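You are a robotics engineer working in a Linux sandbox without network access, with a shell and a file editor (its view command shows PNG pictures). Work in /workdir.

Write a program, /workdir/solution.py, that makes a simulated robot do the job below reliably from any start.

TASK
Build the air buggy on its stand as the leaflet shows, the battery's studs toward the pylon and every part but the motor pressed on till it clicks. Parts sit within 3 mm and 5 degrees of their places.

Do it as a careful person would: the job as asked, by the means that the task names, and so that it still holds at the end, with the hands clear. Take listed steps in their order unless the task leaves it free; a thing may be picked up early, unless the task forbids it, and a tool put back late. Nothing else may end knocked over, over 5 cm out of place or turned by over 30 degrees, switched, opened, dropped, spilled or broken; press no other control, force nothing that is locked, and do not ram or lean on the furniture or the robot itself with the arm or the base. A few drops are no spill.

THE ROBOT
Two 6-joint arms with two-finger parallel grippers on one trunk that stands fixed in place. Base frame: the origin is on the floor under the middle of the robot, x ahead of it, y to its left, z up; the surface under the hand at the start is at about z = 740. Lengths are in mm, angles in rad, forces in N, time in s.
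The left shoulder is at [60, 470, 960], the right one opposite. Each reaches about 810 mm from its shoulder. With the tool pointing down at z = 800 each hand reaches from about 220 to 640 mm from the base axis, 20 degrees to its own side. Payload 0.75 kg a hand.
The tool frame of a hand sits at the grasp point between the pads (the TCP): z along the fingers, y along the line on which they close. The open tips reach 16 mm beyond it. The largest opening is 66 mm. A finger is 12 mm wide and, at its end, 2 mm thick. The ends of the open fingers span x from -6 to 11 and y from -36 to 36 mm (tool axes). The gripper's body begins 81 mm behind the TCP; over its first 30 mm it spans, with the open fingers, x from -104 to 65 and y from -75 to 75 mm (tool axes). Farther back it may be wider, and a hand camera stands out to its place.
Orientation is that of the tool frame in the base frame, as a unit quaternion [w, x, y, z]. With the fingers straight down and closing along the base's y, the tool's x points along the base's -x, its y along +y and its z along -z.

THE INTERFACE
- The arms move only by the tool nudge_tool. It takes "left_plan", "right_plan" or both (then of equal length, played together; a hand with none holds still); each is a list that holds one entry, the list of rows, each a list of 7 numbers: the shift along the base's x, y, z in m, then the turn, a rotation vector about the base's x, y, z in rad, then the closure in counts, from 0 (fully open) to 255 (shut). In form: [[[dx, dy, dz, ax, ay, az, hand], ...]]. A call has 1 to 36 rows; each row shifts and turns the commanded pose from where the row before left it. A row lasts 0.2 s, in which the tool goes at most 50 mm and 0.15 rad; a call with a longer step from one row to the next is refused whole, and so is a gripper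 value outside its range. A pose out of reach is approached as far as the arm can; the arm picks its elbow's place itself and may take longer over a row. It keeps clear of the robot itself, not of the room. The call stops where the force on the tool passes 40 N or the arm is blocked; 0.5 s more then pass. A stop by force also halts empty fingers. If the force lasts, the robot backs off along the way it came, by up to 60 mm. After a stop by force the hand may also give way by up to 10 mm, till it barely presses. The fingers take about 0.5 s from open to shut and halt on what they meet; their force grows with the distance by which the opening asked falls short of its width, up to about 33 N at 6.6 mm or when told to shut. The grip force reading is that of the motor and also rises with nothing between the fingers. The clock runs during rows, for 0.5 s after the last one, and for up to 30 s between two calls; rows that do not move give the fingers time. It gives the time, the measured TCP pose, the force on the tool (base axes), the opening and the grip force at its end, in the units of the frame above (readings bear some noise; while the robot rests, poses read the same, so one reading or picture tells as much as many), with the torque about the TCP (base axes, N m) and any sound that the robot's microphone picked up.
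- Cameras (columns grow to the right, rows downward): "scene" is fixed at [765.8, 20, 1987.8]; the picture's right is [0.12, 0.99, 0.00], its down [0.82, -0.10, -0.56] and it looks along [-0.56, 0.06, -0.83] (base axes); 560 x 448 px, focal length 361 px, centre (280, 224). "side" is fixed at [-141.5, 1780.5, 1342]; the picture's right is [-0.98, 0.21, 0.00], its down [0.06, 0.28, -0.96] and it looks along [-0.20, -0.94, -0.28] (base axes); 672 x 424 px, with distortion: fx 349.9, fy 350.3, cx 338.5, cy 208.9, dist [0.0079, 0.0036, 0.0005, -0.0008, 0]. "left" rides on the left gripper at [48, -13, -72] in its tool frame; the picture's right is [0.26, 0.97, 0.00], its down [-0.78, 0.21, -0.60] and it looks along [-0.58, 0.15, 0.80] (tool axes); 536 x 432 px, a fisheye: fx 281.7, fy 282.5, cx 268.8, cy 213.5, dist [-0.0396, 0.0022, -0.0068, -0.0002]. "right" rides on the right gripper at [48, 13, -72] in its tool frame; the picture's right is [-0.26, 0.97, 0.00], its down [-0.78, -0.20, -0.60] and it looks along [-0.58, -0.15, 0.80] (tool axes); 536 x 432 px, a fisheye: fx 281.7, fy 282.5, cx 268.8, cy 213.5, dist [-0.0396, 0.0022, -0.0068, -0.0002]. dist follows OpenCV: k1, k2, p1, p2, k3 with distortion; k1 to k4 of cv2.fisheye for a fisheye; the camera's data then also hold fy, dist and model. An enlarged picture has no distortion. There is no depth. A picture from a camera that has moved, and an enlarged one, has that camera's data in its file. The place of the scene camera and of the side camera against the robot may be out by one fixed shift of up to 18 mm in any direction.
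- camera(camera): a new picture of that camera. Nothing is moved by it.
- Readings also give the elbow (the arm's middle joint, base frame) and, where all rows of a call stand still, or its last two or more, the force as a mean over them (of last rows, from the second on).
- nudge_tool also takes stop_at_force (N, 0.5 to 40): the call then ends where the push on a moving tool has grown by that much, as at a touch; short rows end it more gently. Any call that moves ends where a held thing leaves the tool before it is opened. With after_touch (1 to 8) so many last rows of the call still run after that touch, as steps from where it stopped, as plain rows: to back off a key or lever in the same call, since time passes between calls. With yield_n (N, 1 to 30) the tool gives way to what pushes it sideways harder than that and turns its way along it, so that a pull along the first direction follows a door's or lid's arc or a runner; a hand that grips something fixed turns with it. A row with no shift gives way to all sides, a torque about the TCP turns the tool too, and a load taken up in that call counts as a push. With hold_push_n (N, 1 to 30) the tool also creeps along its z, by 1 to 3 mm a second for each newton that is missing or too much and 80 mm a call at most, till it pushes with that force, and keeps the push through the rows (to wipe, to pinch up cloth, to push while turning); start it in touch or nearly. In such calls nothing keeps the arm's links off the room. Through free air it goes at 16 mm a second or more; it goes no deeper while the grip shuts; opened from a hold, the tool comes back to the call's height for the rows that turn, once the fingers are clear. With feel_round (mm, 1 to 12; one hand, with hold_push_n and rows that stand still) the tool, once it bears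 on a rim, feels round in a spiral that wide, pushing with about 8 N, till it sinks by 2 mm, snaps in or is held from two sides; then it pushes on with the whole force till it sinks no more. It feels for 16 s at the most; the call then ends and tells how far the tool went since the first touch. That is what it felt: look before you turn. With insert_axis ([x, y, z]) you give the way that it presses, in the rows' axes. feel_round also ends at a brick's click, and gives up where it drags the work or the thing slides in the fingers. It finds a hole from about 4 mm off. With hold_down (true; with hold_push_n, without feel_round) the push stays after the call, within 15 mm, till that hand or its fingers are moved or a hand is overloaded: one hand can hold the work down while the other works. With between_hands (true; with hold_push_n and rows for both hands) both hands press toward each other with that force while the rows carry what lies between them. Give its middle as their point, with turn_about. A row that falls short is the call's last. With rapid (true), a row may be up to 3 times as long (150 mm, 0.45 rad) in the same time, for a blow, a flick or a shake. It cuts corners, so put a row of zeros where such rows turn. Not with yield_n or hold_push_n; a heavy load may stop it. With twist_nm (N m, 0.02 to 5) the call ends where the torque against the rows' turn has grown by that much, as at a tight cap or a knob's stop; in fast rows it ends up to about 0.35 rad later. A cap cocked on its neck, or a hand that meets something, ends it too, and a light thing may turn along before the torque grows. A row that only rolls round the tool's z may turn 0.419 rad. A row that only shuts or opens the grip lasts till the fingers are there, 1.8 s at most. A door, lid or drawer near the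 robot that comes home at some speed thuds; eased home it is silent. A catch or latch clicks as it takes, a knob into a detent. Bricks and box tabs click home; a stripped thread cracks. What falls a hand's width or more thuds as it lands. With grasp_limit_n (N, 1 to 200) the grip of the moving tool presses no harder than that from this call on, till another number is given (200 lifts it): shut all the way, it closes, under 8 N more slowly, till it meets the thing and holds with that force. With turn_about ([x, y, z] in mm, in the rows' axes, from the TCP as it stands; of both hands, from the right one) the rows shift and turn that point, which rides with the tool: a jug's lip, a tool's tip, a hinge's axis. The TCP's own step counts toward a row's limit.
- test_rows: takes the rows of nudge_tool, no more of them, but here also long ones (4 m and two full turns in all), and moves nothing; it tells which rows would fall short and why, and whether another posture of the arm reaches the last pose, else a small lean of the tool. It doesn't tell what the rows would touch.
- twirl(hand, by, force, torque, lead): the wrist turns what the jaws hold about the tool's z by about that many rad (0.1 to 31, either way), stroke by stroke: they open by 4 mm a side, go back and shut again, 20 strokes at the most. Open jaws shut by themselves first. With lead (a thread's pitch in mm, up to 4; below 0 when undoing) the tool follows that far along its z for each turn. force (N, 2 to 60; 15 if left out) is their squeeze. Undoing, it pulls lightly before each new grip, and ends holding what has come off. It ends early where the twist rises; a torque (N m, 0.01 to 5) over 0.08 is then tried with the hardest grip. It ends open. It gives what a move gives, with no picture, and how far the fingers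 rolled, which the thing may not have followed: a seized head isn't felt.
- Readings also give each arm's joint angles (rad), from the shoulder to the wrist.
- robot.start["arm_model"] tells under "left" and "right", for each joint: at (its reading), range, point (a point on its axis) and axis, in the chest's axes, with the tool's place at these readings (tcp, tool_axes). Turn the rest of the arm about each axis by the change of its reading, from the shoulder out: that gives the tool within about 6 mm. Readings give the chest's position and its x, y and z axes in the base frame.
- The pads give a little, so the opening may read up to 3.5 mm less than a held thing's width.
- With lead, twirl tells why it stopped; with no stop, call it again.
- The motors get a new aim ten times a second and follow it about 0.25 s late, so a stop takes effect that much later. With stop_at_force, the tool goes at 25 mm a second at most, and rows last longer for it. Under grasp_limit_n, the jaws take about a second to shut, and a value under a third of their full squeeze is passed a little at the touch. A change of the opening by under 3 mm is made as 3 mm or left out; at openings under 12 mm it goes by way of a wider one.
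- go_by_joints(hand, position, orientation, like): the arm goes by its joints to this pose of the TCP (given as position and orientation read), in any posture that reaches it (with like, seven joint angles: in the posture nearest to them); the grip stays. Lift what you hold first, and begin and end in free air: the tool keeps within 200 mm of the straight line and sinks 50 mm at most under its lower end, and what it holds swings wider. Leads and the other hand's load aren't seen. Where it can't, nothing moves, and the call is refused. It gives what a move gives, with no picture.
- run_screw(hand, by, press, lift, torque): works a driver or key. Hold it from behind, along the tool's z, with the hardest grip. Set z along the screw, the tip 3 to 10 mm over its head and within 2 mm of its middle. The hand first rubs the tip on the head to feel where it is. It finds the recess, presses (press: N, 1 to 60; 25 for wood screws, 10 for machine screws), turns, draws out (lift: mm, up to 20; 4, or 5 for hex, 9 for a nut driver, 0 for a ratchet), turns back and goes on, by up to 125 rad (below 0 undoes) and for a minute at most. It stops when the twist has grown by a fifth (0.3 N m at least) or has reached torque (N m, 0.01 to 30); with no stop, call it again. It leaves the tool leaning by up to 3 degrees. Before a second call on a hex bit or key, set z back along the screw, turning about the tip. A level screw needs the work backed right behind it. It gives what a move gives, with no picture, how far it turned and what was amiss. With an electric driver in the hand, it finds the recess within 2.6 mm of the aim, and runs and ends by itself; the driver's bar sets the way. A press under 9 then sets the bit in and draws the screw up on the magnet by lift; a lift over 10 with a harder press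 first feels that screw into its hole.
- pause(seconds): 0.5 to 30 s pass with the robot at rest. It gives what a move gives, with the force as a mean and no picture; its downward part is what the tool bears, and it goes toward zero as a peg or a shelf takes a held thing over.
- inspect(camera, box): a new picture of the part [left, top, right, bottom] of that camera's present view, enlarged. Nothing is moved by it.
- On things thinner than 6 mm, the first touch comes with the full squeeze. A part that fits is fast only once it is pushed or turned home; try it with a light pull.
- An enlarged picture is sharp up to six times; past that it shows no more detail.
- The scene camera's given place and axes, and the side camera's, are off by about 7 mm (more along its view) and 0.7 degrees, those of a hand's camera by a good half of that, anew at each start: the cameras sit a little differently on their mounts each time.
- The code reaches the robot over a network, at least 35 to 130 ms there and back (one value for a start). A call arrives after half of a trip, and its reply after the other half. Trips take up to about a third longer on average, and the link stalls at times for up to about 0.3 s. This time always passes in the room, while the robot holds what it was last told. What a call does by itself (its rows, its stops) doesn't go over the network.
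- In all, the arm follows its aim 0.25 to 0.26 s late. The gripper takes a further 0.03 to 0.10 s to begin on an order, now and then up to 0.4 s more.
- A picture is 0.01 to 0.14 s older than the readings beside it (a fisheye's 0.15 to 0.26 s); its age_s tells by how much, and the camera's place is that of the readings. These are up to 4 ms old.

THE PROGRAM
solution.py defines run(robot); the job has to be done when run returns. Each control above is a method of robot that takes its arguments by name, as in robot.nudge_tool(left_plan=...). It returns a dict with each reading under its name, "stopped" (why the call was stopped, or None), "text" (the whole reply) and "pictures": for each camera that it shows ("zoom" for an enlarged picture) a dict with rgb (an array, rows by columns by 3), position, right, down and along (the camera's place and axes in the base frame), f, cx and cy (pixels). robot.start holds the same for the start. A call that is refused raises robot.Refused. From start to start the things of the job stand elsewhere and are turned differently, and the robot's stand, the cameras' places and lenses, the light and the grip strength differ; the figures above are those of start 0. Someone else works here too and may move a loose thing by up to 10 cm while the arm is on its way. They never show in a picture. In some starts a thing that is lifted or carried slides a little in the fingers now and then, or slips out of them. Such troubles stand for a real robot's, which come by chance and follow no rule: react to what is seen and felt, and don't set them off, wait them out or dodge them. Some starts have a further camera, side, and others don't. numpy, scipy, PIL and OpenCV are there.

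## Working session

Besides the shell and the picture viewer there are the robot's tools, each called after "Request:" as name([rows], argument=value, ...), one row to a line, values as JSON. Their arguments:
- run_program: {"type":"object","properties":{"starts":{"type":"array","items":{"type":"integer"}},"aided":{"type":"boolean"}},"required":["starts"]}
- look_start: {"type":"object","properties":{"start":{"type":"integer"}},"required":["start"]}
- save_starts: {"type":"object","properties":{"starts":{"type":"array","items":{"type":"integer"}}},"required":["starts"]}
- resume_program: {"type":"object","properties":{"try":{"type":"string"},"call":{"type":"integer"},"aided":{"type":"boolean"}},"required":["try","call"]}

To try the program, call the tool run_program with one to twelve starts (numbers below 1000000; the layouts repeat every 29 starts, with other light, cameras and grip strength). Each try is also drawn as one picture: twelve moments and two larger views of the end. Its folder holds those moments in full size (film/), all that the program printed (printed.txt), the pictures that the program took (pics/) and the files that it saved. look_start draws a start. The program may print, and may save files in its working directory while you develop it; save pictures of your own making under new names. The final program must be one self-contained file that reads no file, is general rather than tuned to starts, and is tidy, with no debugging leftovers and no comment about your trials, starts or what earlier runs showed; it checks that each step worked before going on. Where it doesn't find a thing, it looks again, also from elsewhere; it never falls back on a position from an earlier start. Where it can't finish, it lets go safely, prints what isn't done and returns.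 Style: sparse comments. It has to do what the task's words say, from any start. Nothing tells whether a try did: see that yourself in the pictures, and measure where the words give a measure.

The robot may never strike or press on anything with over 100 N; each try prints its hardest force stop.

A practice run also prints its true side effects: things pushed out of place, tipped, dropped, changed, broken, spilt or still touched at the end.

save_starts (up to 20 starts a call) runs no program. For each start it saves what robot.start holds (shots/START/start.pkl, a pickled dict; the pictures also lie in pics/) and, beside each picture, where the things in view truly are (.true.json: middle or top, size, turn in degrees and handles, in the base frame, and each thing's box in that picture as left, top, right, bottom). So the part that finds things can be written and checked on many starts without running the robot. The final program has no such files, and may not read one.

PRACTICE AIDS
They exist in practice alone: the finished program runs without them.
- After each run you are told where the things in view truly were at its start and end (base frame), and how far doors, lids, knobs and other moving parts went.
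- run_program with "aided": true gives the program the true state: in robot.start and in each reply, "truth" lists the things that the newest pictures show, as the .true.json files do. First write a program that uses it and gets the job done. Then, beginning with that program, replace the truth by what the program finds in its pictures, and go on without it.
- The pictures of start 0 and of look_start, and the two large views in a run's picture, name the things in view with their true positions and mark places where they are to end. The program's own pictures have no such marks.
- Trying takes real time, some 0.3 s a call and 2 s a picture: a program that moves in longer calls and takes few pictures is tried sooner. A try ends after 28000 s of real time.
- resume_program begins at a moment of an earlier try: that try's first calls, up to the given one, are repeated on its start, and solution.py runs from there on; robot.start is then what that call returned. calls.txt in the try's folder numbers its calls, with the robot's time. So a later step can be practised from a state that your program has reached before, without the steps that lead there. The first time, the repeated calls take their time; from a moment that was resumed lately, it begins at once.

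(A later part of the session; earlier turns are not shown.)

Request:
run_program(starts=[100,101,102,103,104,105,106,107,108,109,110,111])

```text
start 100: the program ran to its end; ended at 1435 s after 799 calls; force stops 0; side effects: none; picture: runs/042_start100/film.png
truly, at the start (base frame, mm): buggy motor middle [450.0, -230.0, 780.0], turned 0.0 degrees; buggy wheel middle [335.0, 177.0, 786.0], turned -90.0 degrees; buggy wheel middle [335.0, 101.0, 786.0], turned -90.0 degrees; buggy wheel middle [397.0, 177.0, 786.0], turned -90.0 degrees; buggy wheel middle [397.0, 101.0, 786.0], turned -90.0 degrees; motor pylon middle [520.0, -240.0, 791.0], turned -90.0 degrees; motor clamp middle [450.0, -315.0, 773.0], turned -90.0 degrees; buggy propeller middle [520.0, -320.0, 785.0], turned -90.0 degrees; purple block battery middle [375.0, -245.0, 774.0], turned -90.0 degrees; buggy cab middle [500.0, 140.0, 788.0], turned -90.0 degrees; roof beacon middle [385.0, -325.0, 783.0], turned -90.0 degrees; buggy switch middle [315.0, -240.0, 780.0], turned -90.0 degrees; buggy bumper middle [320.0, -315.0, 772.0], turned 0.0 degrees; rear right axle middle [398.0, -17.0, 787.0], turned to 0.0 degrees (shut 0.0, open 360.0); buggy chassis middle [430.0, -81.0, 795.0], turned -90.0 degrees; air buggy board middle [425.0, -75.0, 768.0], turned -90.0 degrees
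truly, at the end (base frame, mm): buggy motor middle [450.0, -230.0, 780.0], turned 0.0 degrees; buggy wheel middle [393.0, -132.0, 787.0], turned -90.0 degrees; buggy wheel middle [466.0, -132.0, 787.0], turned -90.0 degrees; buggy wheel middle [393.0, -16.0, 787.0], turned -90.0 degrees; buggy wheel middle [466.0, -16.0, 787.0], turned -90.0 degrees; motor pylon middle [638.0, -199.0, 752.0], turned -82.0 degrees; motor clamp middle [451.0, -315.0, 773.0], turned -90.0 degrees; buggy propeller middle [521.0, -320.0, 785.0], turned -90.0 degrees; purple block battery middle [430.0, -74.0, 806.0], turned -90.0 degrees; buggy cab middle [430.0, -74.0, 821.0], turned -90.0 degrees; roof beacon middle [386.0, -325.0, 783.0], turned -90.0 degrees; buggy switch middle [430.0, -128.0, 812.0], turned -89.0 degrees; buggy bumper middle [430.0, -163.0, 804.0], turned -90.0 degrees; front right axle middle [397.0, -132.0, 787.0], turned to 15.0 degrees (shut 0.0, open 360.0); buggy chassis middle [430.0, -81.0, 795.0], turned -90.0 degrees
truly, parts that move: rear right axle turns from 0 (shut) to 360 (open) degrees: 0 at the start, -2.1 to 16.2 on the way, 14.8 at the end; front right axle turns from 0 (shut) to 360 (open) degrees: 0 at the start, -4.2 to 15.1 on the way, 15 at the end; front left axle turns from 0 (shut) to 360 (open) degrees: -0 at the start, -0 to 5.2 on the way, 2 at the end; rear left axle turns from 0 (shut) to 360 (open) degrees: -0 at the start, -3.4 to 3.6 on the way, 2.5 at the end
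Stopped because the left hand has no room to hold the work. Not fitted: pylon, motor, clamp, propeller, beacon

start 101: the program ran to its end; ended at 2358 s after 1279 calls; force stops 0; side effects: none; picture: runs/042_start101/film.png
truly, at the start (base frame, mm): buggy motor middle [450.0, -80.0, 780.0], turned 0.0 degrees; buggy wheel middle [335.0, 327.0, 786.0], turned -90.0 degrees; buggy wheel middle [335.0, 251.0, 786.0], turned -90.0 degrees; buggy wheel middle [397.0, 327.0, 786.0], turned -90.0 degrees; buggy wheel middle [397.0, 251.0, 786.0], turned -90.0 degrees; motor pylon middle [520.0, -90.0, 791.0], turned -90.0 degrees; motor clamp middle [450.0, -165.0, 773.0], turned -90.0 degrees; buggy propeller middle [520.0, -170.0, 785.0], turned -90.0 degrees; purple block battery middle [375.0, -95.0, 774.0], turned -90.0 degrees; buggy cab middle [500.0, 290.0, 788.0], turned -90.0 degrees; roof beacon middle [385.0, -175.0, 783.0], turned -90.0 degrees; buggy switch middle [315.0, -90.0, 780.0], turned -90.0 degrees; buggy bumper middle [320.0, -165.0, 772.0], turned 0.0 degrees; rear right axle middle [398.0, 133.0, 787.0], turned to 0.0 degrees (shut 0.0, open 360.0); buggy chassis middle [430.0, 68.0, 795.0], turned -90.0 degrees; front right axle middle [398.0, 17.0, 787.0], turned to 0.0 degrees (shut 0.0, open 360.0)
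truly, at the end (base frame, mm): buggy motor middle [430.0, 141.0, 852.0], turned 180.0 degrees; buggy wheel middle [394.0, 132.0, 787.0], turned -90.0 degrees; buggy wheel middle [393.0, 16.0, 787.0], turned 90.0 degrees; buggy wheel middle [466.0, 16.0, 787.0], turned 90.0 degrees; buggy wheel middle [467.0, 132.0, 787.0], turned -90.0 degrees; motor pylon middle [430.0, 136.0, 824.0], turned -90.0 degrees; motor clamp middle [430.0, 136.0, 855.0], turned -90.0 degrees; buggy propeller middle [428.0, 158.0, 856.0], turned 180.0 degrees; purple block battery middle [430.0, 74.0, 806.0], turned -91.0 degrees; buggy cab middle [430.0, 74.0, 821.0], turned -90.0 degrees; roof beacon middle [430.0, 85.0, 851.0], turned 124.0 degrees; buggy switch middle [430.0, 20.0, 812.0], turned -90.0 degrees; buggy bumper middle [430.0, -15.0, 804.0], turned 90.0 degrees; rear right axle middle [398.0, 132.0, 787.0], turned to -30.0 degrees (shut 0.0, open 360.0); rear left axle middle [463.0, 132.0, 787.0], turned to 61.6 degrees (shut 0.0, open 360.0); buggy chassis middle [430.0, 68.0, 795.0], turned -90.0 degrees
truly, parts that move: rear right axle turns from 0 (shut) to 360 (open) degrees: 0 at the start, -30.7 to 17.5 on the way, -30 at the end; front right axle turns from 0 (shut) to 360 (open) degrees: 0 at the start, -22.4 to 0 on the way, -17.5 at the end; front left axle turns from 0 (shut) to 360 (open) degrees: -0 at the start, -0 to 18.6 on the way, 17.9 at the end; rear left axle turns from 0 (shut) to 360 (open) degrees: -0 at the start, -17.9 to 62 on the way, 61.6 at the end

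start 102: the program ran to its end; ended at 2288 s after 1260 calls; force stops 0; side effects: none; picture: runs/042_start102/film.png
truly, at the start (base frame, mm): buggy motor middle [450.0, -80.0, 780.0], turned 0.0 degrees; buggy wheel middle [335.0, 327.0, 786.0], turned -90.0 degrees; buggy wheel middle [335.0, 251.0, 786.0], turned -90.0 degrees; buggy wheel middle [397.0, 327.0, 786.0], turned -90.0 degrees; buggy wheel middle [397.0, 251.0, 786.0], turned -90.0 degrees; motor pylon middle [520.0, -90.0, 791.0], turned -90.0 degrees; motor clamp middle [450.0, -165.0, 773.0], turned -90.0 degrees; buggy propeller middle [520.0, -170.0, 785.0], turned -90.0 degrees; purple block battery middle [375.0, -95.0, 774.0], turned -90.0 degrees; buggy cab middle [500.0, 290.0, 788.0], turned -90.0 degrees; roof beacon middle [385.0, -175.0, 783.0], turned -90.0 degrees; buggy switch middle [315.0, -90.0, 780.0], turned -90.0 degrees; buggy bumper middle [320.0, -165.0, 772.0], turned 0.0 degrees; rear right axle middle [398.0, 133.0, 787.0], turned to 0.0 degrees (shut 0.0, open 360.0); buggy chassis middle [430.0, 69.0, 795.0], turned -90.0 degrees; front right axle middle [398.0, 17.0, 787.0], turned to 0.0 degrees (shut 0.0, open 360.0)
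truly, at the end (base frame, mm): buggy motor middle [429.0, 141.0, 852.0], turned 179.0 degrees; buggy wheel middle [393.0, 133.0, 787.0], turned -90.0 degrees; buggy wheel middle [466.0, 133.0, 787.0], turned -90.0 degrees; buggy wheel middle [393.0, 17.0, 787.0], turned -90.0 degrees; buggy wheel middle [466.0, 17.0, 787.0], turned -90.0 degrees; motor pylon middle [430.0, 137.0, 824.0], turned -91.0 degrees; motor clamp middle [430.0, 137.0, 855.0], turned -90.0 degrees; buggy propeller middle [434.0, 159.0, 852.0], turned -1.0 degrees; purple block battery middle [430.0, 75.0, 806.0], turned -90.0 degrees; buggy cab middle [430.0, 75.0, 821.0], turned -90.0 degrees; roof beacon middle [430.0, 86.0, 851.0], turned 94.0 degrees; buggy switch middle [430.0, 21.0, 812.0], turned 91.0 degrees; buggy bumper middle [430.0, -14.0, 804.0], turned 90.0 degrees; buggy chassis middle [430.0, 68.0, 795.0], turned -90.0 degrees
truly, parts that move: rear right axle turns from 0 (shut) to 360 (open) degrees: 0 at the start, -17.8 to 2.3 on the way, -17.6 at the end; front right axle turns from 0 (shut) to 360 (open) degrees: 0 at the start, -27.4 to 0 on the way, -18.3 at the end; front left axle turns from 0 (shut) to 360 (open) degrees: -0 at the start, -2.6 to 38 on the way, 37.8 at the end; rear left axle turns from 0 (shut) to 360 (open) degrees: -0 at the start, -0 to 8.8 on the way, 8.7 at the end

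start 103: the program ran to its end; ended at 2839 s after 1515 calls; force stops 0; side effects: none; picture: runs/042_start103/film.png
truly, at the start (base frame, mm): buggy motor middle [450.0, -230.0, 780.0], turned 0.0 degrees; buggy wheel middle [335.0, 177.0, 786.0], turned -90.0 degrees; buggy wheel middle [335.0, 101.0, 786.0], turned -90.0 degrees; buggy wheel middle [397.0, 177.0, 786.0], turned -90.0 degrees; buggy wheel middle [397.0, 101.0, 786.0], turned -90.0 degrees; motor pylon middle [520.0, -240.0, 791.0], turned -90.0 degrees; motor clamp middle [450.0, -315.0, 773.0], turned -90.0 degrees; buggy propeller middle [520.0, -320.0, 785.0], turned -90.0 degrees; purple block battery middle [375.0, -245.0, 774.0], turned -90.0 degrees; buggy cab middle [500.0, 140.0, 788.0], turned -90.0 degrees; roof beacon middle [385.0, -325.0, 783.0], turned -90.0 degrees; buggy switch middle [315.0, -240.0, 780.0], turned -90.0 degrees; buggy bumper middle [320.0, -315.0, 772.0], turned 0.0 degrees; rear right axle middle [398.0, -17.0, 787.0], turned to 0.0 degrees (shut 0.0, open 360.0); buggy chassis middle [430.0, -82.0, 795.0], turned -90.0 degrees; front right axle middle [398.0, -133.0, 787.0], turned to 0.0 degrees (shut 0.0, open 360.0)
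truly, at the end (base frame, mm): buggy motor middle [430.0, -9.0, 852.0], turned -1.0 degrees; buggy wheel middle [393.0, -134.0, 787.0], turned -90.0 degrees; buggy wheel middle [466.0, -134.0, 787.0], turned -90.0 degrees; buggy wheel middle [393.0, -18.0, 787.0], turned -90.0 degrees; buggy wheel middle [467.0, -18.0, 787.0], turned -90.0 degrees; motor pylon middle [430.0, -14.0, 824.0], turned -90.0 degrees; motor clamp middle [430.0, -14.0, 855.0], turned -90.0 degrees; buggy propeller middle [428.0, 8.0, 848.0], turned 179.0 degrees; purple block battery middle [430.0, -76.0, 806.0], turned -90.0 degrees; buggy cab middle [430.0, -76.0, 821.0], turned -90.0 degrees; roof beacon middle [430.0, -65.0, 851.0], turned -150.0 degrees; buggy switch middle [430.0, -130.0, 812.0], turned -90.0 degrees; buggy bumper middle [430.0, -165.0, 804.0], turned -90.0 degrees; front right axle middle [397.0, -134.0, 787.0], turned to -13.8 degrees (shut 0.0, open 360.0); buggy chassis middle [430.0, -82.0, 795.0], turned -90.0 degrees
truly, parts that move: rear right axle turns from 0 (shut) to 360 (open) degrees: 0 at the start, -0.1 to 41.5 on the way, 41.5 at the end; front right axle turns from 0 (shut) to 360 (open) degrees: 0 at the start, -15.1 to 2.9 on the way, -13.8 at the end; front left axle turns from 0 (shut) to 360 (open) degrees: -0 at the start, -0 to 16 on the way, 11.7 at the end; rear left axle turns from 0 (shut) to 360 (open) degrees: -0 at the start, -7.3 to 4.5 on the way, -3.1 at the end

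start 104: the program ran to its end; ended at 4502 s after 2369 calls; force stops 0; side effects: none; picture: runs/042_start104/film.png
truly, at the start (base frame, mm): buggy motor middle [500.0, -280.0, 780.0], turned 0.0 degrees; buggy wheel middle [385.0, 127.0, 786.0], turned -90.0 degrees; buggy wheel middle [385.0, 51.0, 786.0], turned -90.0 degrees; buggy wheel middle [447.0, 127.0, 786.0], turned -90.0 degrees; buggy wheel middle [447.0, 51.0, 786.0], turned -90.0 degrees; motor pylon middle [570.0, -290.0, 791.0], turned -90.0 degrees; motor clamp middle [500.0, -365.0, 773.0], turned -90.0 degrees; buggy propeller middle [570.0, -370.0, 785.0], turned -90.0 degrees; purple block battery middle [425.0, -295.0, 774.0], turned -90.0 degrees; buggy cab middle [550.0, 90.0, 788.0], turned -90.0 degrees; roof beacon middle [435.0, -375.0, 783.0], turned -90.0 degrees; buggy switch middle [365.0, -290.0, 780.0], turned -90.0 degrees; buggy bumper middle [370.0, -365.0, 772.0], turned 0.0 degrees; rear right axle middle [448.0, -67.0, 787.0], turned to 0.0 degrees (shut 0.0, open 360.0); buggy chassis middle [480.0, -132.0, 795.0], turned -90.0 degrees; front right axle middle [448.0, -183.0, 787.0], turned to 0.0 degrees (shut 0.0, open 360.0)
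truly, at the end (base frame, mm): buggy motor middle [481.0, -47.0, 849.0], turned 179.0 degrees; buggy wheel middle [443.0, -177.0, 799.0], turned -91.0 degrees; buggy wheel middle [516.0, -179.0, 799.0], turned -91.0 degrees; buggy wheel middle [445.0, -62.0, 786.0], turned -91.0 degrees; buggy wheel middle [518.0, -63.0, 786.0], turned -91.0 degrees; motor pylon middle [482.0, -55.0, 821.0], turned 89.0 degrees; motor clamp middle [482.0, -51.0, 852.0], turned 88.0 degrees; buggy propeller middle [479.0, -29.0, 843.0], turned -171.0 degrees; purple block battery middle [481.0, -118.0, 811.0], turned -91.0 degrees; buggy cab middle [481.0, -117.0, 826.0], turned -91.0 degrees; roof beacon middle [481.0, -102.0, 854.0], turned -152.0 degrees; buggy switch middle [480.0, -171.0, 823.0], turned -91.0 degrees; buggy bumper middle [479.0, -207.0, 819.0], turned -91.0 degrees; front right axle middle [447.0, -177.0, 799.0], turned to 2.3 degrees (shut 0.0, open 360.0); buggy chassis middle [481.0, -126.0, 801.0], turned -91.0 degrees
truly, parts that move: rear right axle turns from 0 (shut) to 360 (open) degrees: 0 at the start, -59.6 to 0 on the way, -40 at the end; front right axle turns from 0 (shut) to 360 (open) degrees: 0 at the start, -2.9 to 2.3 on the way, 2.3 at the end; front left axle turns from 0 (shut) to 360 (open) degrees: -0 at the start, -40.4 to 6 on the way, -39.4 at the end; rear left axle turns from 0 (shut) to 360 (open) degrees: -0 at the start, -0 to 25.4 on the way, 17.6 at the end

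start 105: the program ran to its end; ended at 2809 s after 1420 calls; force stops 0; side effects: none; picture: runs/042_start105/film.png
truly, at the start (base frame, mm): buggy motor middle [500.0, -280.0, 780.0], turned 0.0 degrees; buggy wheel middle [385.0, 127.0, 786.0], turned -90.0 degrees; buggy wheel middle [385.0, 51.0, 786.0], turned -90.0 degrees; buggy wheel middle [447.0, 127.0, 786.0], turned -90.0 degrees; buggy wheel middle [447.0, 51.0, 786.0], turned -90.0 degrees; motor pylon middle [570.0, -290.0, 791.0], turned -90.0 degrees; motor clamp middle [500.0, -365.0, 773.0], turned -90.0 degrees; buggy propeller middle [570.0, -370.0, 785.0], turned -90.0 degrees; purple block battery middle [425.0, -295.0, 774.0], turned -90.0 degrees; buggy cab middle [550.0, 90.0, 788.0], turned -90.0 degrees; roof beacon middle [435.0, -375.0, 783.0], turned -90.0 degrees; buggy switch middle [365.0, -290.0, 780.0], turned -90.0 degrees; buggy bumper middle [370.0, -365.0, 772.0], turned 0.0 degrees; rear right axle middle [448.0, -67.0, 787.0], turned to 0.0 degrees (shut 0.0, open 360.0); buggy chassis middle [480.0, -132.0, 795.0], turned -90.0 degrees; front right axle middle [448.0, -183.0, 787.0], turned to 0.0 degrees (shut 0.0, open 360.0)
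truly, at the end (base frame, mm): buggy motor middle [479.0, -60.0, 852.0], turned 0.0 degrees; buggy wheel middle [516.0, -184.0, 787.0], turned 90.0 degrees; buggy wheel middle [516.0, -68.0, 787.0], turned 90.0 degrees; buggy wheel middle [443.0, -68.0, 787.0], turned -90.0 degrees; buggy wheel middle [443.0, -184.0, 787.0], turned 90.0 degrees; motor pylon middle [480.0, -64.0, 824.0], turned -90.0 degrees; motor clamp middle [480.0, -64.0, 855.0], turned 90.0 degrees; buggy propeller middle [477.0, -42.0, 856.0], turned 180.0 degrees; purple block battery middle [480.0, -126.0, 806.0], turned -90.0 degrees; buggy cab middle [480.0, -126.0, 821.0], turned -90.0 degrees; roof beacon middle [480.0, -115.0, 851.0], turned -152.0 degrees; buggy switch middle [480.0, -180.0, 812.0], turned -89.0 degrees; buggy bumper middle [480.0, -215.0, 804.0], turned -89.0 degrees; front right axle middle [447.0, -184.0, 787.0], turned to 15.1 degrees (shut 0.0, open 360.0); buggy chassis middle [480.0, -133.0, 795.0], turned -90.0 degrees
truly, parts that move: rear right axle turns from 0 (shut) to 360 (open) degrees: 0 at the start, -26.1 to 0 on the way, -25.4 at the end; front right axle turns from 0 (shut) to 360 (open) degrees: 0 at the start, -0.5 to 15.6 on the way, 15.1 at the end; rear left axle turns from 0 (shut) to 360 (open) degrees: -0 at the start, -0 to 23.2 on the way, 23.2 at the end; front left axle turns from 0 (shut) to 360 (open) degrees: -0 at the start, -0 to 6.3 on the way, 5.6 at the end

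start 106: the program ran to its end; ended at 2169 s after 1269 calls; force stops 0; side effects: none; picture: runs/042_start106/film.png
truly, at the start (base frame, mm): buggy motor middle [450.0, -230.0, 780.0], turned 0.0 degrees; buggy wheel middle [335.0, 177.0, 786.0], turned -90.0 degrees; buggy wheel middle [335.0, 101.0, 786.0], turned -90.0 degrees; buggy wheel middle [397.0, 177.0, 786.0], turned -90.0 degrees; buggy wheel middle [397.0, 101.0, 786.0], turned -90.0 degrees; motor pylon middle [520.0, -240.0, 791.0], turned -90.0 degrees; motor clamp middle [450.0, -315.0, 773.0], turned -90.0 degrees; buggy propeller middle [520.0, -320.0, 785.0], turned -90.0 degrees; purple block battery middle [375.0, -245.0, 774.0], turned -90.0 degrees; buggy cab middle [500.0, 140.0, 788.0], turned -90.0 degrees; roof beacon middle [385.0, -325.0, 783.0], turned -90.0 degrees; buggy switch middle [315.0, -240.0, 780.0], turned -90.0 degrees; buggy bumper middle [320.0, -315.0, 772.0], turned 0.0 degrees; rear right axle middle [398.0, -17.0, 787.0], turned to 0.0 degrees (shut 0.0, open 360.0); buggy chassis middle [430.0, -82.0, 795.0], turned -90.0 degrees; air buggy board middle [425.0, -75.0, 768.0], turned -90.0 degrees
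truly, at the end (base frame, mm): buggy motor middle [429.0, -9.0, 852.0], turned 180.0 degrees; buggy wheel middle [394.0, -134.0, 787.0], turned -90.0 degrees; buggy wheel middle [467.0, -134.0, 787.0], turned -90.0 degrees; buggy wheel middle [394.0, -18.0, 787.0], turned -90.0 degrees; buggy wheel middle [467.0, -18.0, 787.0], turned -90.0 degrees; motor pylon middle [430.0, -14.0, 824.0], turned -90.0 degrees; motor clamp middle [430.0, -14.0, 855.0], turned 91.0 degrees; buggy propeller middle [427.0, 8.0, 848.0], turned 180.0 degrees; purple block battery middle [430.0, -76.0, 806.0], turned -89.0 degrees; buggy cab middle [430.0, -76.0, 821.0], turned -90.0 degrees; roof beacon middle [430.0, -65.0, 851.0], turned -5.0 degrees; buggy switch middle [430.0, -130.0, 812.0], turned -90.0 degrees; buggy bumper middle [430.0, -165.0, 804.0], turned -90.0 degrees; front right axle middle [398.0, -134.0, 787.0], turned to 1.5 degrees (shut 0.0, open 360.0); buggy chassis middle [430.0, -82.0, 795.0], turned -90.0 degrees
truly, parts that move: rear right axle turns from 0 (shut) to 360 (open) degrees: 0 at the start, -20 to 0 on the way, -15.3 at the end; front right axle turns from 0 (shut) to 360 (open) degrees: 0 at the start, -0.2 to 2.9 on the way, 1.5 at the end; front left axle turns from 0 (shut) to 360 (open) degrees: -0 at the start, -0 to 25.3 on the way, 24.7 at the end; rear left axle turns from 0 (shut) to 360 (open) degrees: -0 at the start, -0.2 to 19.3 on the way, 13.4 at the end

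start 107: the program ran to its end; ended at 8611 s after 4872 calls; force stops 0; side effects: none; picture: runs/042_start107/film.png
truly, at the start (base frame, mm): buggy motor middle [500.0, -180.0, 780.0], turned 0.0 degrees; buggy wheel middle [385.0, 227.0, 786.0], turned -90.0 degrees; buggy wheel middle [385.0, 151.0, 786.0], turned -90.0 degrees; buggy wheel middle [447.0, 227.0, 786.0], turned -90.0 degrees; buggy wheel middle [447.0, 151.0, 786.0], turned -90.0 degrees; motor pylon middle [570.0, -190.0, 791.0], turned -90.0 degrees; motor clamp middle [500.0, -265.0, 773.0], turned -90.0 degrees; buggy propeller middle [570.0, -270.0, 785.0], turned -90.0 degrees; purple block battery middle [425.0, -195.0, 774.0], turned -90.0 degrees; buggy cab middle [550.0, 190.0, 788.0], turned -90.0 degrees; roof beacon middle [435.0, -275.0, 783.0], turned -90.0 degrees; buggy switch middle [365.0, -190.0, 780.0], turned -90.0 degrees; buggy bumper middle [370.0, -265.0, 772.0], turned 0.0 degrees; rear right axle middle [448.0, 33.0, 787.0], turned to 0.0 degrees (shut 0.0, open 360.0); buggy chassis middle [480.0, -32.0, 795.0], turned -90.0 degrees; front right axle middle [448.0, -83.0, 787.0], turned to 0.0 degrees (shut 0.0, open 360.0)
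truly, at the end (base frame, mm): buggy motor middle [500.0, -183.0, 780.0], turned -1.0 degrees; buggy wheel middle [443.0, -82.0, 787.0], turned -90.0 degrees; buggy wheel middle [516.0, -82.0, 787.0], turned -90.0 degrees; buggy wheel middle [443.0, 34.0, 787.0], turned -90.0 degrees; buggy wheel middle [516.0, 34.0, 787.0], turned -90.0 degrees; motor pylon middle [603.0, -55.0, 776.0], turned 164.0 degrees; motor clamp middle [500.0, -265.0, 773.0], turned -90.0 degrees; buggy propeller middle [570.0, -270.0, 785.0], turned -90.0 degrees; purple block battery middle [479.0, -24.0, 806.0], turned -90.0 degrees; buggy cab middle [479.0, -24.0, 821.0], turned -90.0 degrees; roof beacon middle [435.0, -275.0, 783.0], turned -90.0 degrees; buggy switch middle [479.0, -78.0, 812.0], turned 90.0 degrees; buggy bumper middle [479.0, -113.0, 804.0], turned -90.0 degrees; front right axle middle [447.0, -82.0, 787.0], turned to 17.7 degrees (shut 0.0, open 360.0)
truly, parts that move: rear right axle turns from 0 (shut) to 360 (open) degrees: 0 at the start, -15.1 to 0 on the way, -7.4 at the end; front right axle turns from 0 (shut) to 360 (open) degrees: 0 at the start, -3 to 17.7 on the way, 17.7 at the end; rear left axle turns from 0 (shut) to 360 (open) degrees: -0 at the start, -0 to 16.2 on the way, 14.6 at the end; front left axle turns from 0 (shut) to 360 (open) degrees: -0 at the start, -0 to 10.3 on the way, 9.5 at the end
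Stopped because the pylon is not to be seen. Not fitted: pylon, motor, clamp, propeller, beacon

start 108: the program ran to its end; ended at 6461 s after 3518 calls; force stops 0; side effects: none; picture: runs/042_start108/film.png
truly, at the start (base frame, mm): buggy motor middle [450.0, -130.0, 780.0], turned 0.0 degrees; buggy wheel middle [335.0, 277.0, 786.0], turned -90.0 degrees; buggy wheel middle [335.0, 201.0, 786.0], turned -90.0 degrees; buggy wheel middle [397.0, 277.0, 786.0], turned -90.0 degrees; buggy wheel middle [397.0, 201.0, 786.0], turned -90.0 degrees; motor pylon middle [520.0, -140.0, 791.0], turned -90.0 degrees; motor clamp middle [450.0, -215.0, 773.0], turned -90.0 degrees; buggy propeller middle [520.0, -220.0, 785.0], turned -90.0 degrees; purple block battery middle [375.0, -145.0, 774.0], turned -90.0 degrees; buggy cab middle [500.0, 240.0, 788.0], turned -90.0 degrees; roof beacon middle [385.0, -225.0, 783.0], turned -90.0 degrees; buggy switch middle [315.0, -140.0, 780.0], turned -90.0 degrees; buggy bumper middle [320.0, -215.0, 772.0], turned 0.0 degrees; rear right axle middle [398.0, 83.0, 787.0], turned to 0.0 degrees (shut 0.0, open 360.0); buggy chassis middle [430.0, 18.0, 795.0], turned -90.0 degrees; front right axle middle [398.0, -33.0, 787.0], turned to 0.0 degrees (shut 0.0, open 360.0)
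truly, at the end (base frame, mm): buggy motor middle [446.0, -131.0, 780.0], turned 0.0 degrees; buggy wheel middle [390.0, -33.0, 787.0], turned -90.0 degrees; buggy wheel middle [464.0, 82.0, 787.0], turned -90.0 degrees; buggy wheel middle [391.0, 83.0, 787.0], turned -90.0 degrees; buggy wheel middle [463.0, -34.0, 787.0], turned 90.0 degrees; motor pylon middle [602.0, -170.0, 752.0], turned 54.0 degrees; motor clamp middle [445.0, -216.0, 773.0], turned -90.0 degrees; buggy propeller middle [516.0, -221.0, 785.0], turned -85.0 degrees; purple block battery middle [427.0, 25.0, 806.0], turned -91.0 degrees; buggy cab middle [427.0, 25.0, 821.0], turned -90.0 degrees; roof beacon middle [380.0, -225.0, 783.0], turned -90.0 degrees; buggy switch middle [427.0, -29.0, 812.0], turned 90.0 degrees; buggy bumper middle [427.0, -64.0, 804.0], turned 89.0 degrees; rear right axle middle [395.0, 83.0, 787.0], turned to 7.3 degrees (shut 0.0, open 360.0)
truly, parts that move: rear right axle turns from 0 (shut) to 360 (open) degrees: 0 at the start, 0 to 8.8 on the way, 7.3 at the end; front right axle turns from 0 (shut) to 360 (open) degrees: 0 at the start, -9.8 to 0 on the way, -0.8 at the end; front left axle turns from 0 (shut) to 360 (open) degrees: -0 at the start, -0.8 to 21.5 on the way, 21.5 at the end; rear left axle turns from 0 (shut) to 360 (open) degrees: -0 at the start, -4.9 to -0 on the way, -4.9 at the end
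Stopped because the pylon does not get to its place. Not fitted: pylon, motor, clamp, propeller, beacon

start 109: the program ran to its end; ended at 2217 s after 1226 calls; force stops 0; side effects: none; picture: runs/042_start109/film.png
truly, at the start (base frame, mm): buggy motor middle [450.0, -130.0, 780.0], turned 0.0 degrees; buggy wheel middle [335.0, 277.0, 786.0], turned -90.0 degrees; buggy wheel middle [335.0, 201.0, 786.0], turned -90.0 degrees; buggy wheel middle [397.0, 277.0, 786.0], turned -90.0 degrees; buggy wheel middle [397.0, 201.0, 786.0], turned -90.0 degrees; motor pylon middle [520.0, -140.0, 791.0], turned -90.0 degrees; motor clamp middle [450.0, -215.0, 773.0], turned -90.0 degrees; buggy propeller middle [520.0, -220.0, 785.0], turned -90.0 degrees; purple block battery middle [375.0, -145.0, 774.0], turned -90.0 degrees; buggy cab middle [500.0, 240.0, 788.0], turned -90.0 degrees; roof beacon middle [385.0, -225.0, 783.0], turned -90.0 degrees; buggy switch middle [315.0, -140.0, 780.0], turned -90.0 degrees; buggy bumper middle [320.0, -215.0, 772.0], turned 0.0 degrees; rear right axle middle [398.0, 83.0, 787.0], turned to 0.0 degrees (shut 0.0, open 360.0); buggy chassis middle [430.0, 19.0, 795.0], turned -90.0 degrees; front right axle middle [398.0, -33.0, 787.0], turned to 0.0 degrees (shut 0.0, open 360.0)
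truly, at the end (base frame, mm): buggy motor middle [430.0, 91.0, 852.0], turned -1.0 degrees; buggy wheel middle [466.0, -33.0, 787.0], turned 90.0 degrees; buggy wheel middle [394.0, 83.0, 787.0], turned 90.0 degrees; buggy wheel middle [393.0, -33.0, 787.0], turned -90.0 degrees; buggy wheel middle [467.0, 83.0, 787.0], turned -90.0 degrees; motor pylon middle [430.0, 87.0, 824.0], turned -91.0 degrees; motor clamp middle [430.0, 87.0, 855.0], turned -91.0 degrees; buggy propeller middle [428.0, 109.0, 856.0], turned 179.0 degrees; purple block battery middle [430.0, 25.0, 806.0], turned -91.0 degrees; buggy cab middle [430.0, 25.0, 821.0], turned -90.0 degrees; roof beacon middle [430.0, 36.0, 851.0], turned 137.0 degrees; buggy switch middle [430.0, -29.0, 812.0], turned 90.0 degrees; buggy bumper middle [429.0, -64.0, 804.0], turned -90.0 degrees; rear right axle middle [398.0, 83.0, 787.0], turned to -6.9 degrees (shut 0.0, open 360.0)
truly, parts that move: rear right axle turns from 0 (shut) to 360 (open) degrees: 0 at the start, -7.7 to 0 on the way, -6.9 at the end; front right axle turns from 0 (shut) to 360 (open) degrees: 0 at the start, -13.6 to 0.8 on the way, -8.8 at the end; front left axle turns from 0 (shut) to 360 (open) degrees: -0 at the start, -0 to 14.3 on the way, 14.2 at the end; rear left axle turns from 0 (shut) to 360 (open) degrees: -0 at the start, -0 to 8.8 on the way, -0 at the end

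start 110: the program crashed; ended at 1837 s after 990 calls; force stops 0; side effects: none; picture: runs/042_start110/film.png
truly, at the start (base frame, mm): buggy motor middle [450.0, -230.0, 780.0], turned 0.0 degrees; buggy wheel middle [335.0, 177.0, 786.0], turned -90.0 degrees; buggy wheel middle [335.0, 101.0, 786.0], turned -90.0 degrees; buggy wheel middle [397.0, 177.0, 786.0], turned -90.0 degrees; buggy wheel middle [397.0, 101.0, 786.0], turned -90.0 degrees; motor pylon middle [520.0, -240.0, 791.0], turned -90.0 degrees; motor clamp middle [450.0, -315.0, 773.0], turned -90.0 degrees; buggy propeller middle [520.0, -320.0, 785.0], turned -90.0 degrees; purple block battery middle [375.0, -245.0, 774.0], turned -90.0 degrees; buggy cab middle [500.0, 140.0, 788.0], turned -90.0 degrees; roof beacon middle [385.0, -325.0, 783.0], turned -90.0 degrees; buggy switch middle [315.0, -240.0, 780.0], turned -90.0 degrees; buggy bumper middle [320.0, -315.0, 772.0], turned 0.0 degrees; rear right axle middle [398.0, -17.0, 787.0], turned to 0.0 degrees (shut 0.0, open 360.0); buggy chassis middle [430.0, -82.0, 795.0], turned -90.0 degrees; front right axle middle [398.0, -133.0, 787.0], turned to 0.0 degrees (shut 0.0, open 360.0)
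truly, at the end (base frame, mm): buggy motor middle [429.0, -8.0, 852.0], turned 0.0 degrees; buggy wheel middle [393.0, -132.0, 787.0], turned -90.0 degrees; buggy wheel middle [466.0, -132.0, 787.0], turned -90.0 degrees; buggy wheel middle [393.0, -16.0, 787.0], turned -90.0 degrees; buggy wheel middle [466.0, -16.0, 787.0], turned -90.0 degrees; motor pylon middle [430.0, -12.0, 824.0], turned -90.0 degrees; motor clamp middle [424.0, -33.0, 805.0], turned 93.0 degrees; buggy propeller middle [520.0, -320.0, 785.0], turned -90.0 degrees; purple block battery middle [430.0, -74.0, 806.0], turned -90.0 degrees; buggy cab middle [430.0, -74.0, 821.0], turned -90.0 degrees; roof beacon middle [385.0, -325.0, 783.0], turned -90.0 degrees; buggy switch middle [430.0, -128.0, 812.0], turned -90.0 degrees; buggy bumper middle [430.0, -163.0, 804.0], turned 91.0 degrees; rear right axle middle [397.0, -16.0, 787.0], turned to 5.6 degrees (shut 0.0, open 360.0); buggy chassis middle [430.0, -81.0, 795.0], turned -90.0 degrees; air buggy board middle [425.0, -75.0, 768.0], turned -90.0 degrees
truly, parts that move: rear right axle turns from 0 (shut) to 360 (open) degrees: 0 at the start, -0.4 to 8.8 on the way, 5.6 at the end; front right axle turns from 0 (shut) to 360 (open) degrees: 0 at the start, -9.7 to 0 on the way, -8.6 at the end; front left axle turns from 0 (shut) to 360 (open) degrees: -0 at the start, -0 to 10.9 on the way, 4.5 at the end; rear left axle turns from 0 (shut) to 360 (open) degrees: -0 at the start, -23.2 to -0 on the way, -6 at the end
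Traceback (most recent call last):
  File "solution.py", line 1983, in run
    _run(Counted(robot))
    ~~~~^^^^^^^^^^^^^^^^
  File "solution.py", line 1915, in run
    builder.fit(kind)
    ~~~~~~~~~~~^^^^^^
  File "solution.py", line 1875, in fit
    if not self.step(kind):
           ~~~~~~~~~^^^^^^
  File "solution.py", line 1847, in step
    self.take_stock(kind)
    ~~~~~~~~~~~~~~~^^^^^^
  File "solution.py", line 1835, in take_stock
    self.search(self.stand[:3, 3] if self.lost_at is None else self.lost_at)
    ~~~~~~~~~~~^^^^^^^^^^^^^^^^^^^^^^^^^^^^^^^^^^^^^^^^^^^^^^^^^^^^^^^^^^^^^
  File "solution.py", line 1439, in search
    self.decoys += [part.middle()] * (self.level(part.middle()) < self.floor)
                   ~~~~~~~~~~~~~~~~^~~~~~~~~~~~~~~~~~~~~~~~~~~~~~~~~~~~~~~~~~
TypeError: can't multiply sequence by non-int of type 'numpy.bool'

start 111: the program crashed; ended at 2206 s after 1102 calls; force stops 0; side effects: none; picture: runs/042_start111/film.png
truly, at the start (base frame, mm): buggy motor middle [450.0, -80.0, 780.0], turned 0.0 degrees; buggy wheel middle [335.0, 327.0, 786.0], turned -90.0 degrees; buggy wheel middle [335.0, 251.0, 786.0], turned -90.0 degrees; buggy wheel middle [397.0, 327.0, 786.0], turned -90.0 degrees; buggy wheel middle [397.0, 251.0, 786.0], turned -90.0 degrees; motor pylon middle [520.0, -90.0, 791.0], turned -90.0 degrees; motor clamp middle [450.0, -165.0, 773.0], turned -90.0 degrees; buggy propeller middle [520.0, -170.0, 785.0], turned -90.0 degrees; purple block battery middle [375.0, -95.0, 774.0], turned -90.0 degrees; buggy cab middle [500.0, 290.0, 788.0], turned -90.0 degrees; roof beacon middle [385.0, -175.0, 783.0], turned -90.0 degrees; buggy switch middle [315.0, -90.0, 780.0], turned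 -90.0 degrees; buggy bumper middle [320.0, -165.0, 772.0], turned 0.0 degrees; front right axle middle [398.0, 17.0, 787.0], turned to 0.0 degrees (shut 0.0, open 360.0); buggy chassis middle [430.0, 68.0, 795.0], turned -90.0 degrees; rear right axle middle [398.0, 133.0, 787.0], turned to 0.0 degrees (shut 0.0, open 360.0)
truly, at the end (base frame, mm): buggy motor middle [525.0, 98.0, 772.0], turned 50.0 degrees; buggy wheel middle [393.0, 132.0, 787.0], turned -89.0 degrees; buggy wheel middle [394.0, 16.0, 787.0], turned 91.0 degrees; buggy wheel middle [467.0, 17.0, 787.0], turned -90.0 degrees; buggy wheel middle [466.0, 133.0, 787.0], turned -89.0 degrees; motor pylon middle [429.0, 137.0, 824.0], turned -90.0 degrees; motor clamp middle [450.0, -165.0, 773.0], turned -90.0 degrees; buggy propeller middle [520.0, -169.0, 785.0], turned -90.0 degrees; purple block battery middle [430.0, 75.0, 806.0], turned -89.0 degrees; buggy cab middle [430.0, 75.0, 821.0], turned -90.0 degrees; roof beacon middle [385.0, -175.0, 783.0], turned -90.0 degrees; buggy switch middle [431.0, 21.0, 812.0], turned -89.0 degrees; buggy bumper middle [431.0, -14.0, 804.0], turned 91.0 degrees; air buggy leaflet middle [744.0, 58.0, 873.0], turned -98.0 degrees; buggy chassis middle [430.0, 68.0, 795.0], turned -89.0 degrees; air buggy board middle [425.0, 75.0, 768.0], turned -90.0 degrees
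truly, parts that move: front right axle turns from 0 (shut) to 360 (open) degrees: 0 at the start, 0 to 14.6 on the way, 14.5 at the end; rear right axle turns from 0 (shut) to 360 (open) degrees: 0 at the start, -36.7 to 2.7 on the way, -36.5 at the end; front left axle turns from 0 (shut) to 360 (open) degrees: -0 at the start, -14.1 to -0 on the way, -1.9 at the end; rear left axle turns from 0 (shut) to 360 (open) degrees: -0 at the start, -6 to 9.2 on the way, -6 at the end
Traceback (most recent call last):
  File "solution.py", line 1983, in run
    _run(Counted(robot))
    ~~~~^^^^^^^^^^^^^^^^
  File "solution.py", line 1915, in run
    builder.fit(kind)
    ~~~~~~~~~~~^^^^^^
  File "solution.py", line 1875, in fit
    if not self.step(kind):
           ~~~~~~~~~^^^^^^
  File "solution.py", line 1847, in step
    self.take_stock(kind)
    ~~~~~~~~~~~~~~~^^^^^^
  File "solution.py", line 1835, in take_stock
    self.search(self.stand[:3, 3] if self.lost_at is None else self.lost_at)
    ~~~~~~~~~~~^^^^^^^^^^^^^^^^^^^^^^^^^^^^^^^^^^^^^^^^^^^^^^^^^^^^^^^^^^^^^
  File "solution.py", line 1439, in search
    self.decoys += [part.middle()] * (self.level(part.middle()) < self.floor)
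                   ~~~~~~~~~~~~~~~~^~~~~~~~~~~~~~~~~~~~~~~~~~~~~~~~~~~~~~~~~~
TypeError: can't multiply sequence by non-int of type 'numpy.bool'
```

```bash
cd /workdir; wc -l dev/*.py; cat dev/build.py
```

```text
   228 dev/a_geom.py
   168 dev/b_vision.py
    12 dev/build.py
   162 dev/c_models.py
    42 dev/d_kin.py
    32 dev/dims.py
    74 dev/dry.py
   189 dev/e_arm.py
   254 dev/f_plan.py
   398 dev/g_scene.py
   479 dev/h_job.py
    26 dev/lib.py
    32 dev/look.py
    26 dev/offline.py
    10 dev/plot.py
    15 dev/rest_test.py
     8 dev/sub.py
    14 dev/tr.py
    21 dev/why.py
    63 dev/z_debug.py
  2253 total
import glob,sys,os,re,base64
# build.py [final] [extra.py ...] [RUN:CALL to resume from a checkpoint]
os.chdir(os.path.dirname(os.path.abspath(__file__)))
s=''.join(open(f).read() for f in sorted(glob.glob('[a-y]_*.py')))
if 'final' in sys.argv: s=''.join(l for l in s.splitlines(True) if not l.rstrip().endswith('#dev'))
else:
    s+=open('z_debug.py').read()
    for f in sys.argv[1:]:
        if ':' in f:
            r,c=f.split(':'); s+='\n_STATE = %r\n'%base64.b64encode(open(glob.glob(f'../runs/{r}*/ck{c}.pkl')[0],'rb').read())
        else: s+='\n'+open(f).read()
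compile(s,'solution.py','exec'); open('../solution.py','w').write(s); print(len(s.splitlines()),'lines')
```

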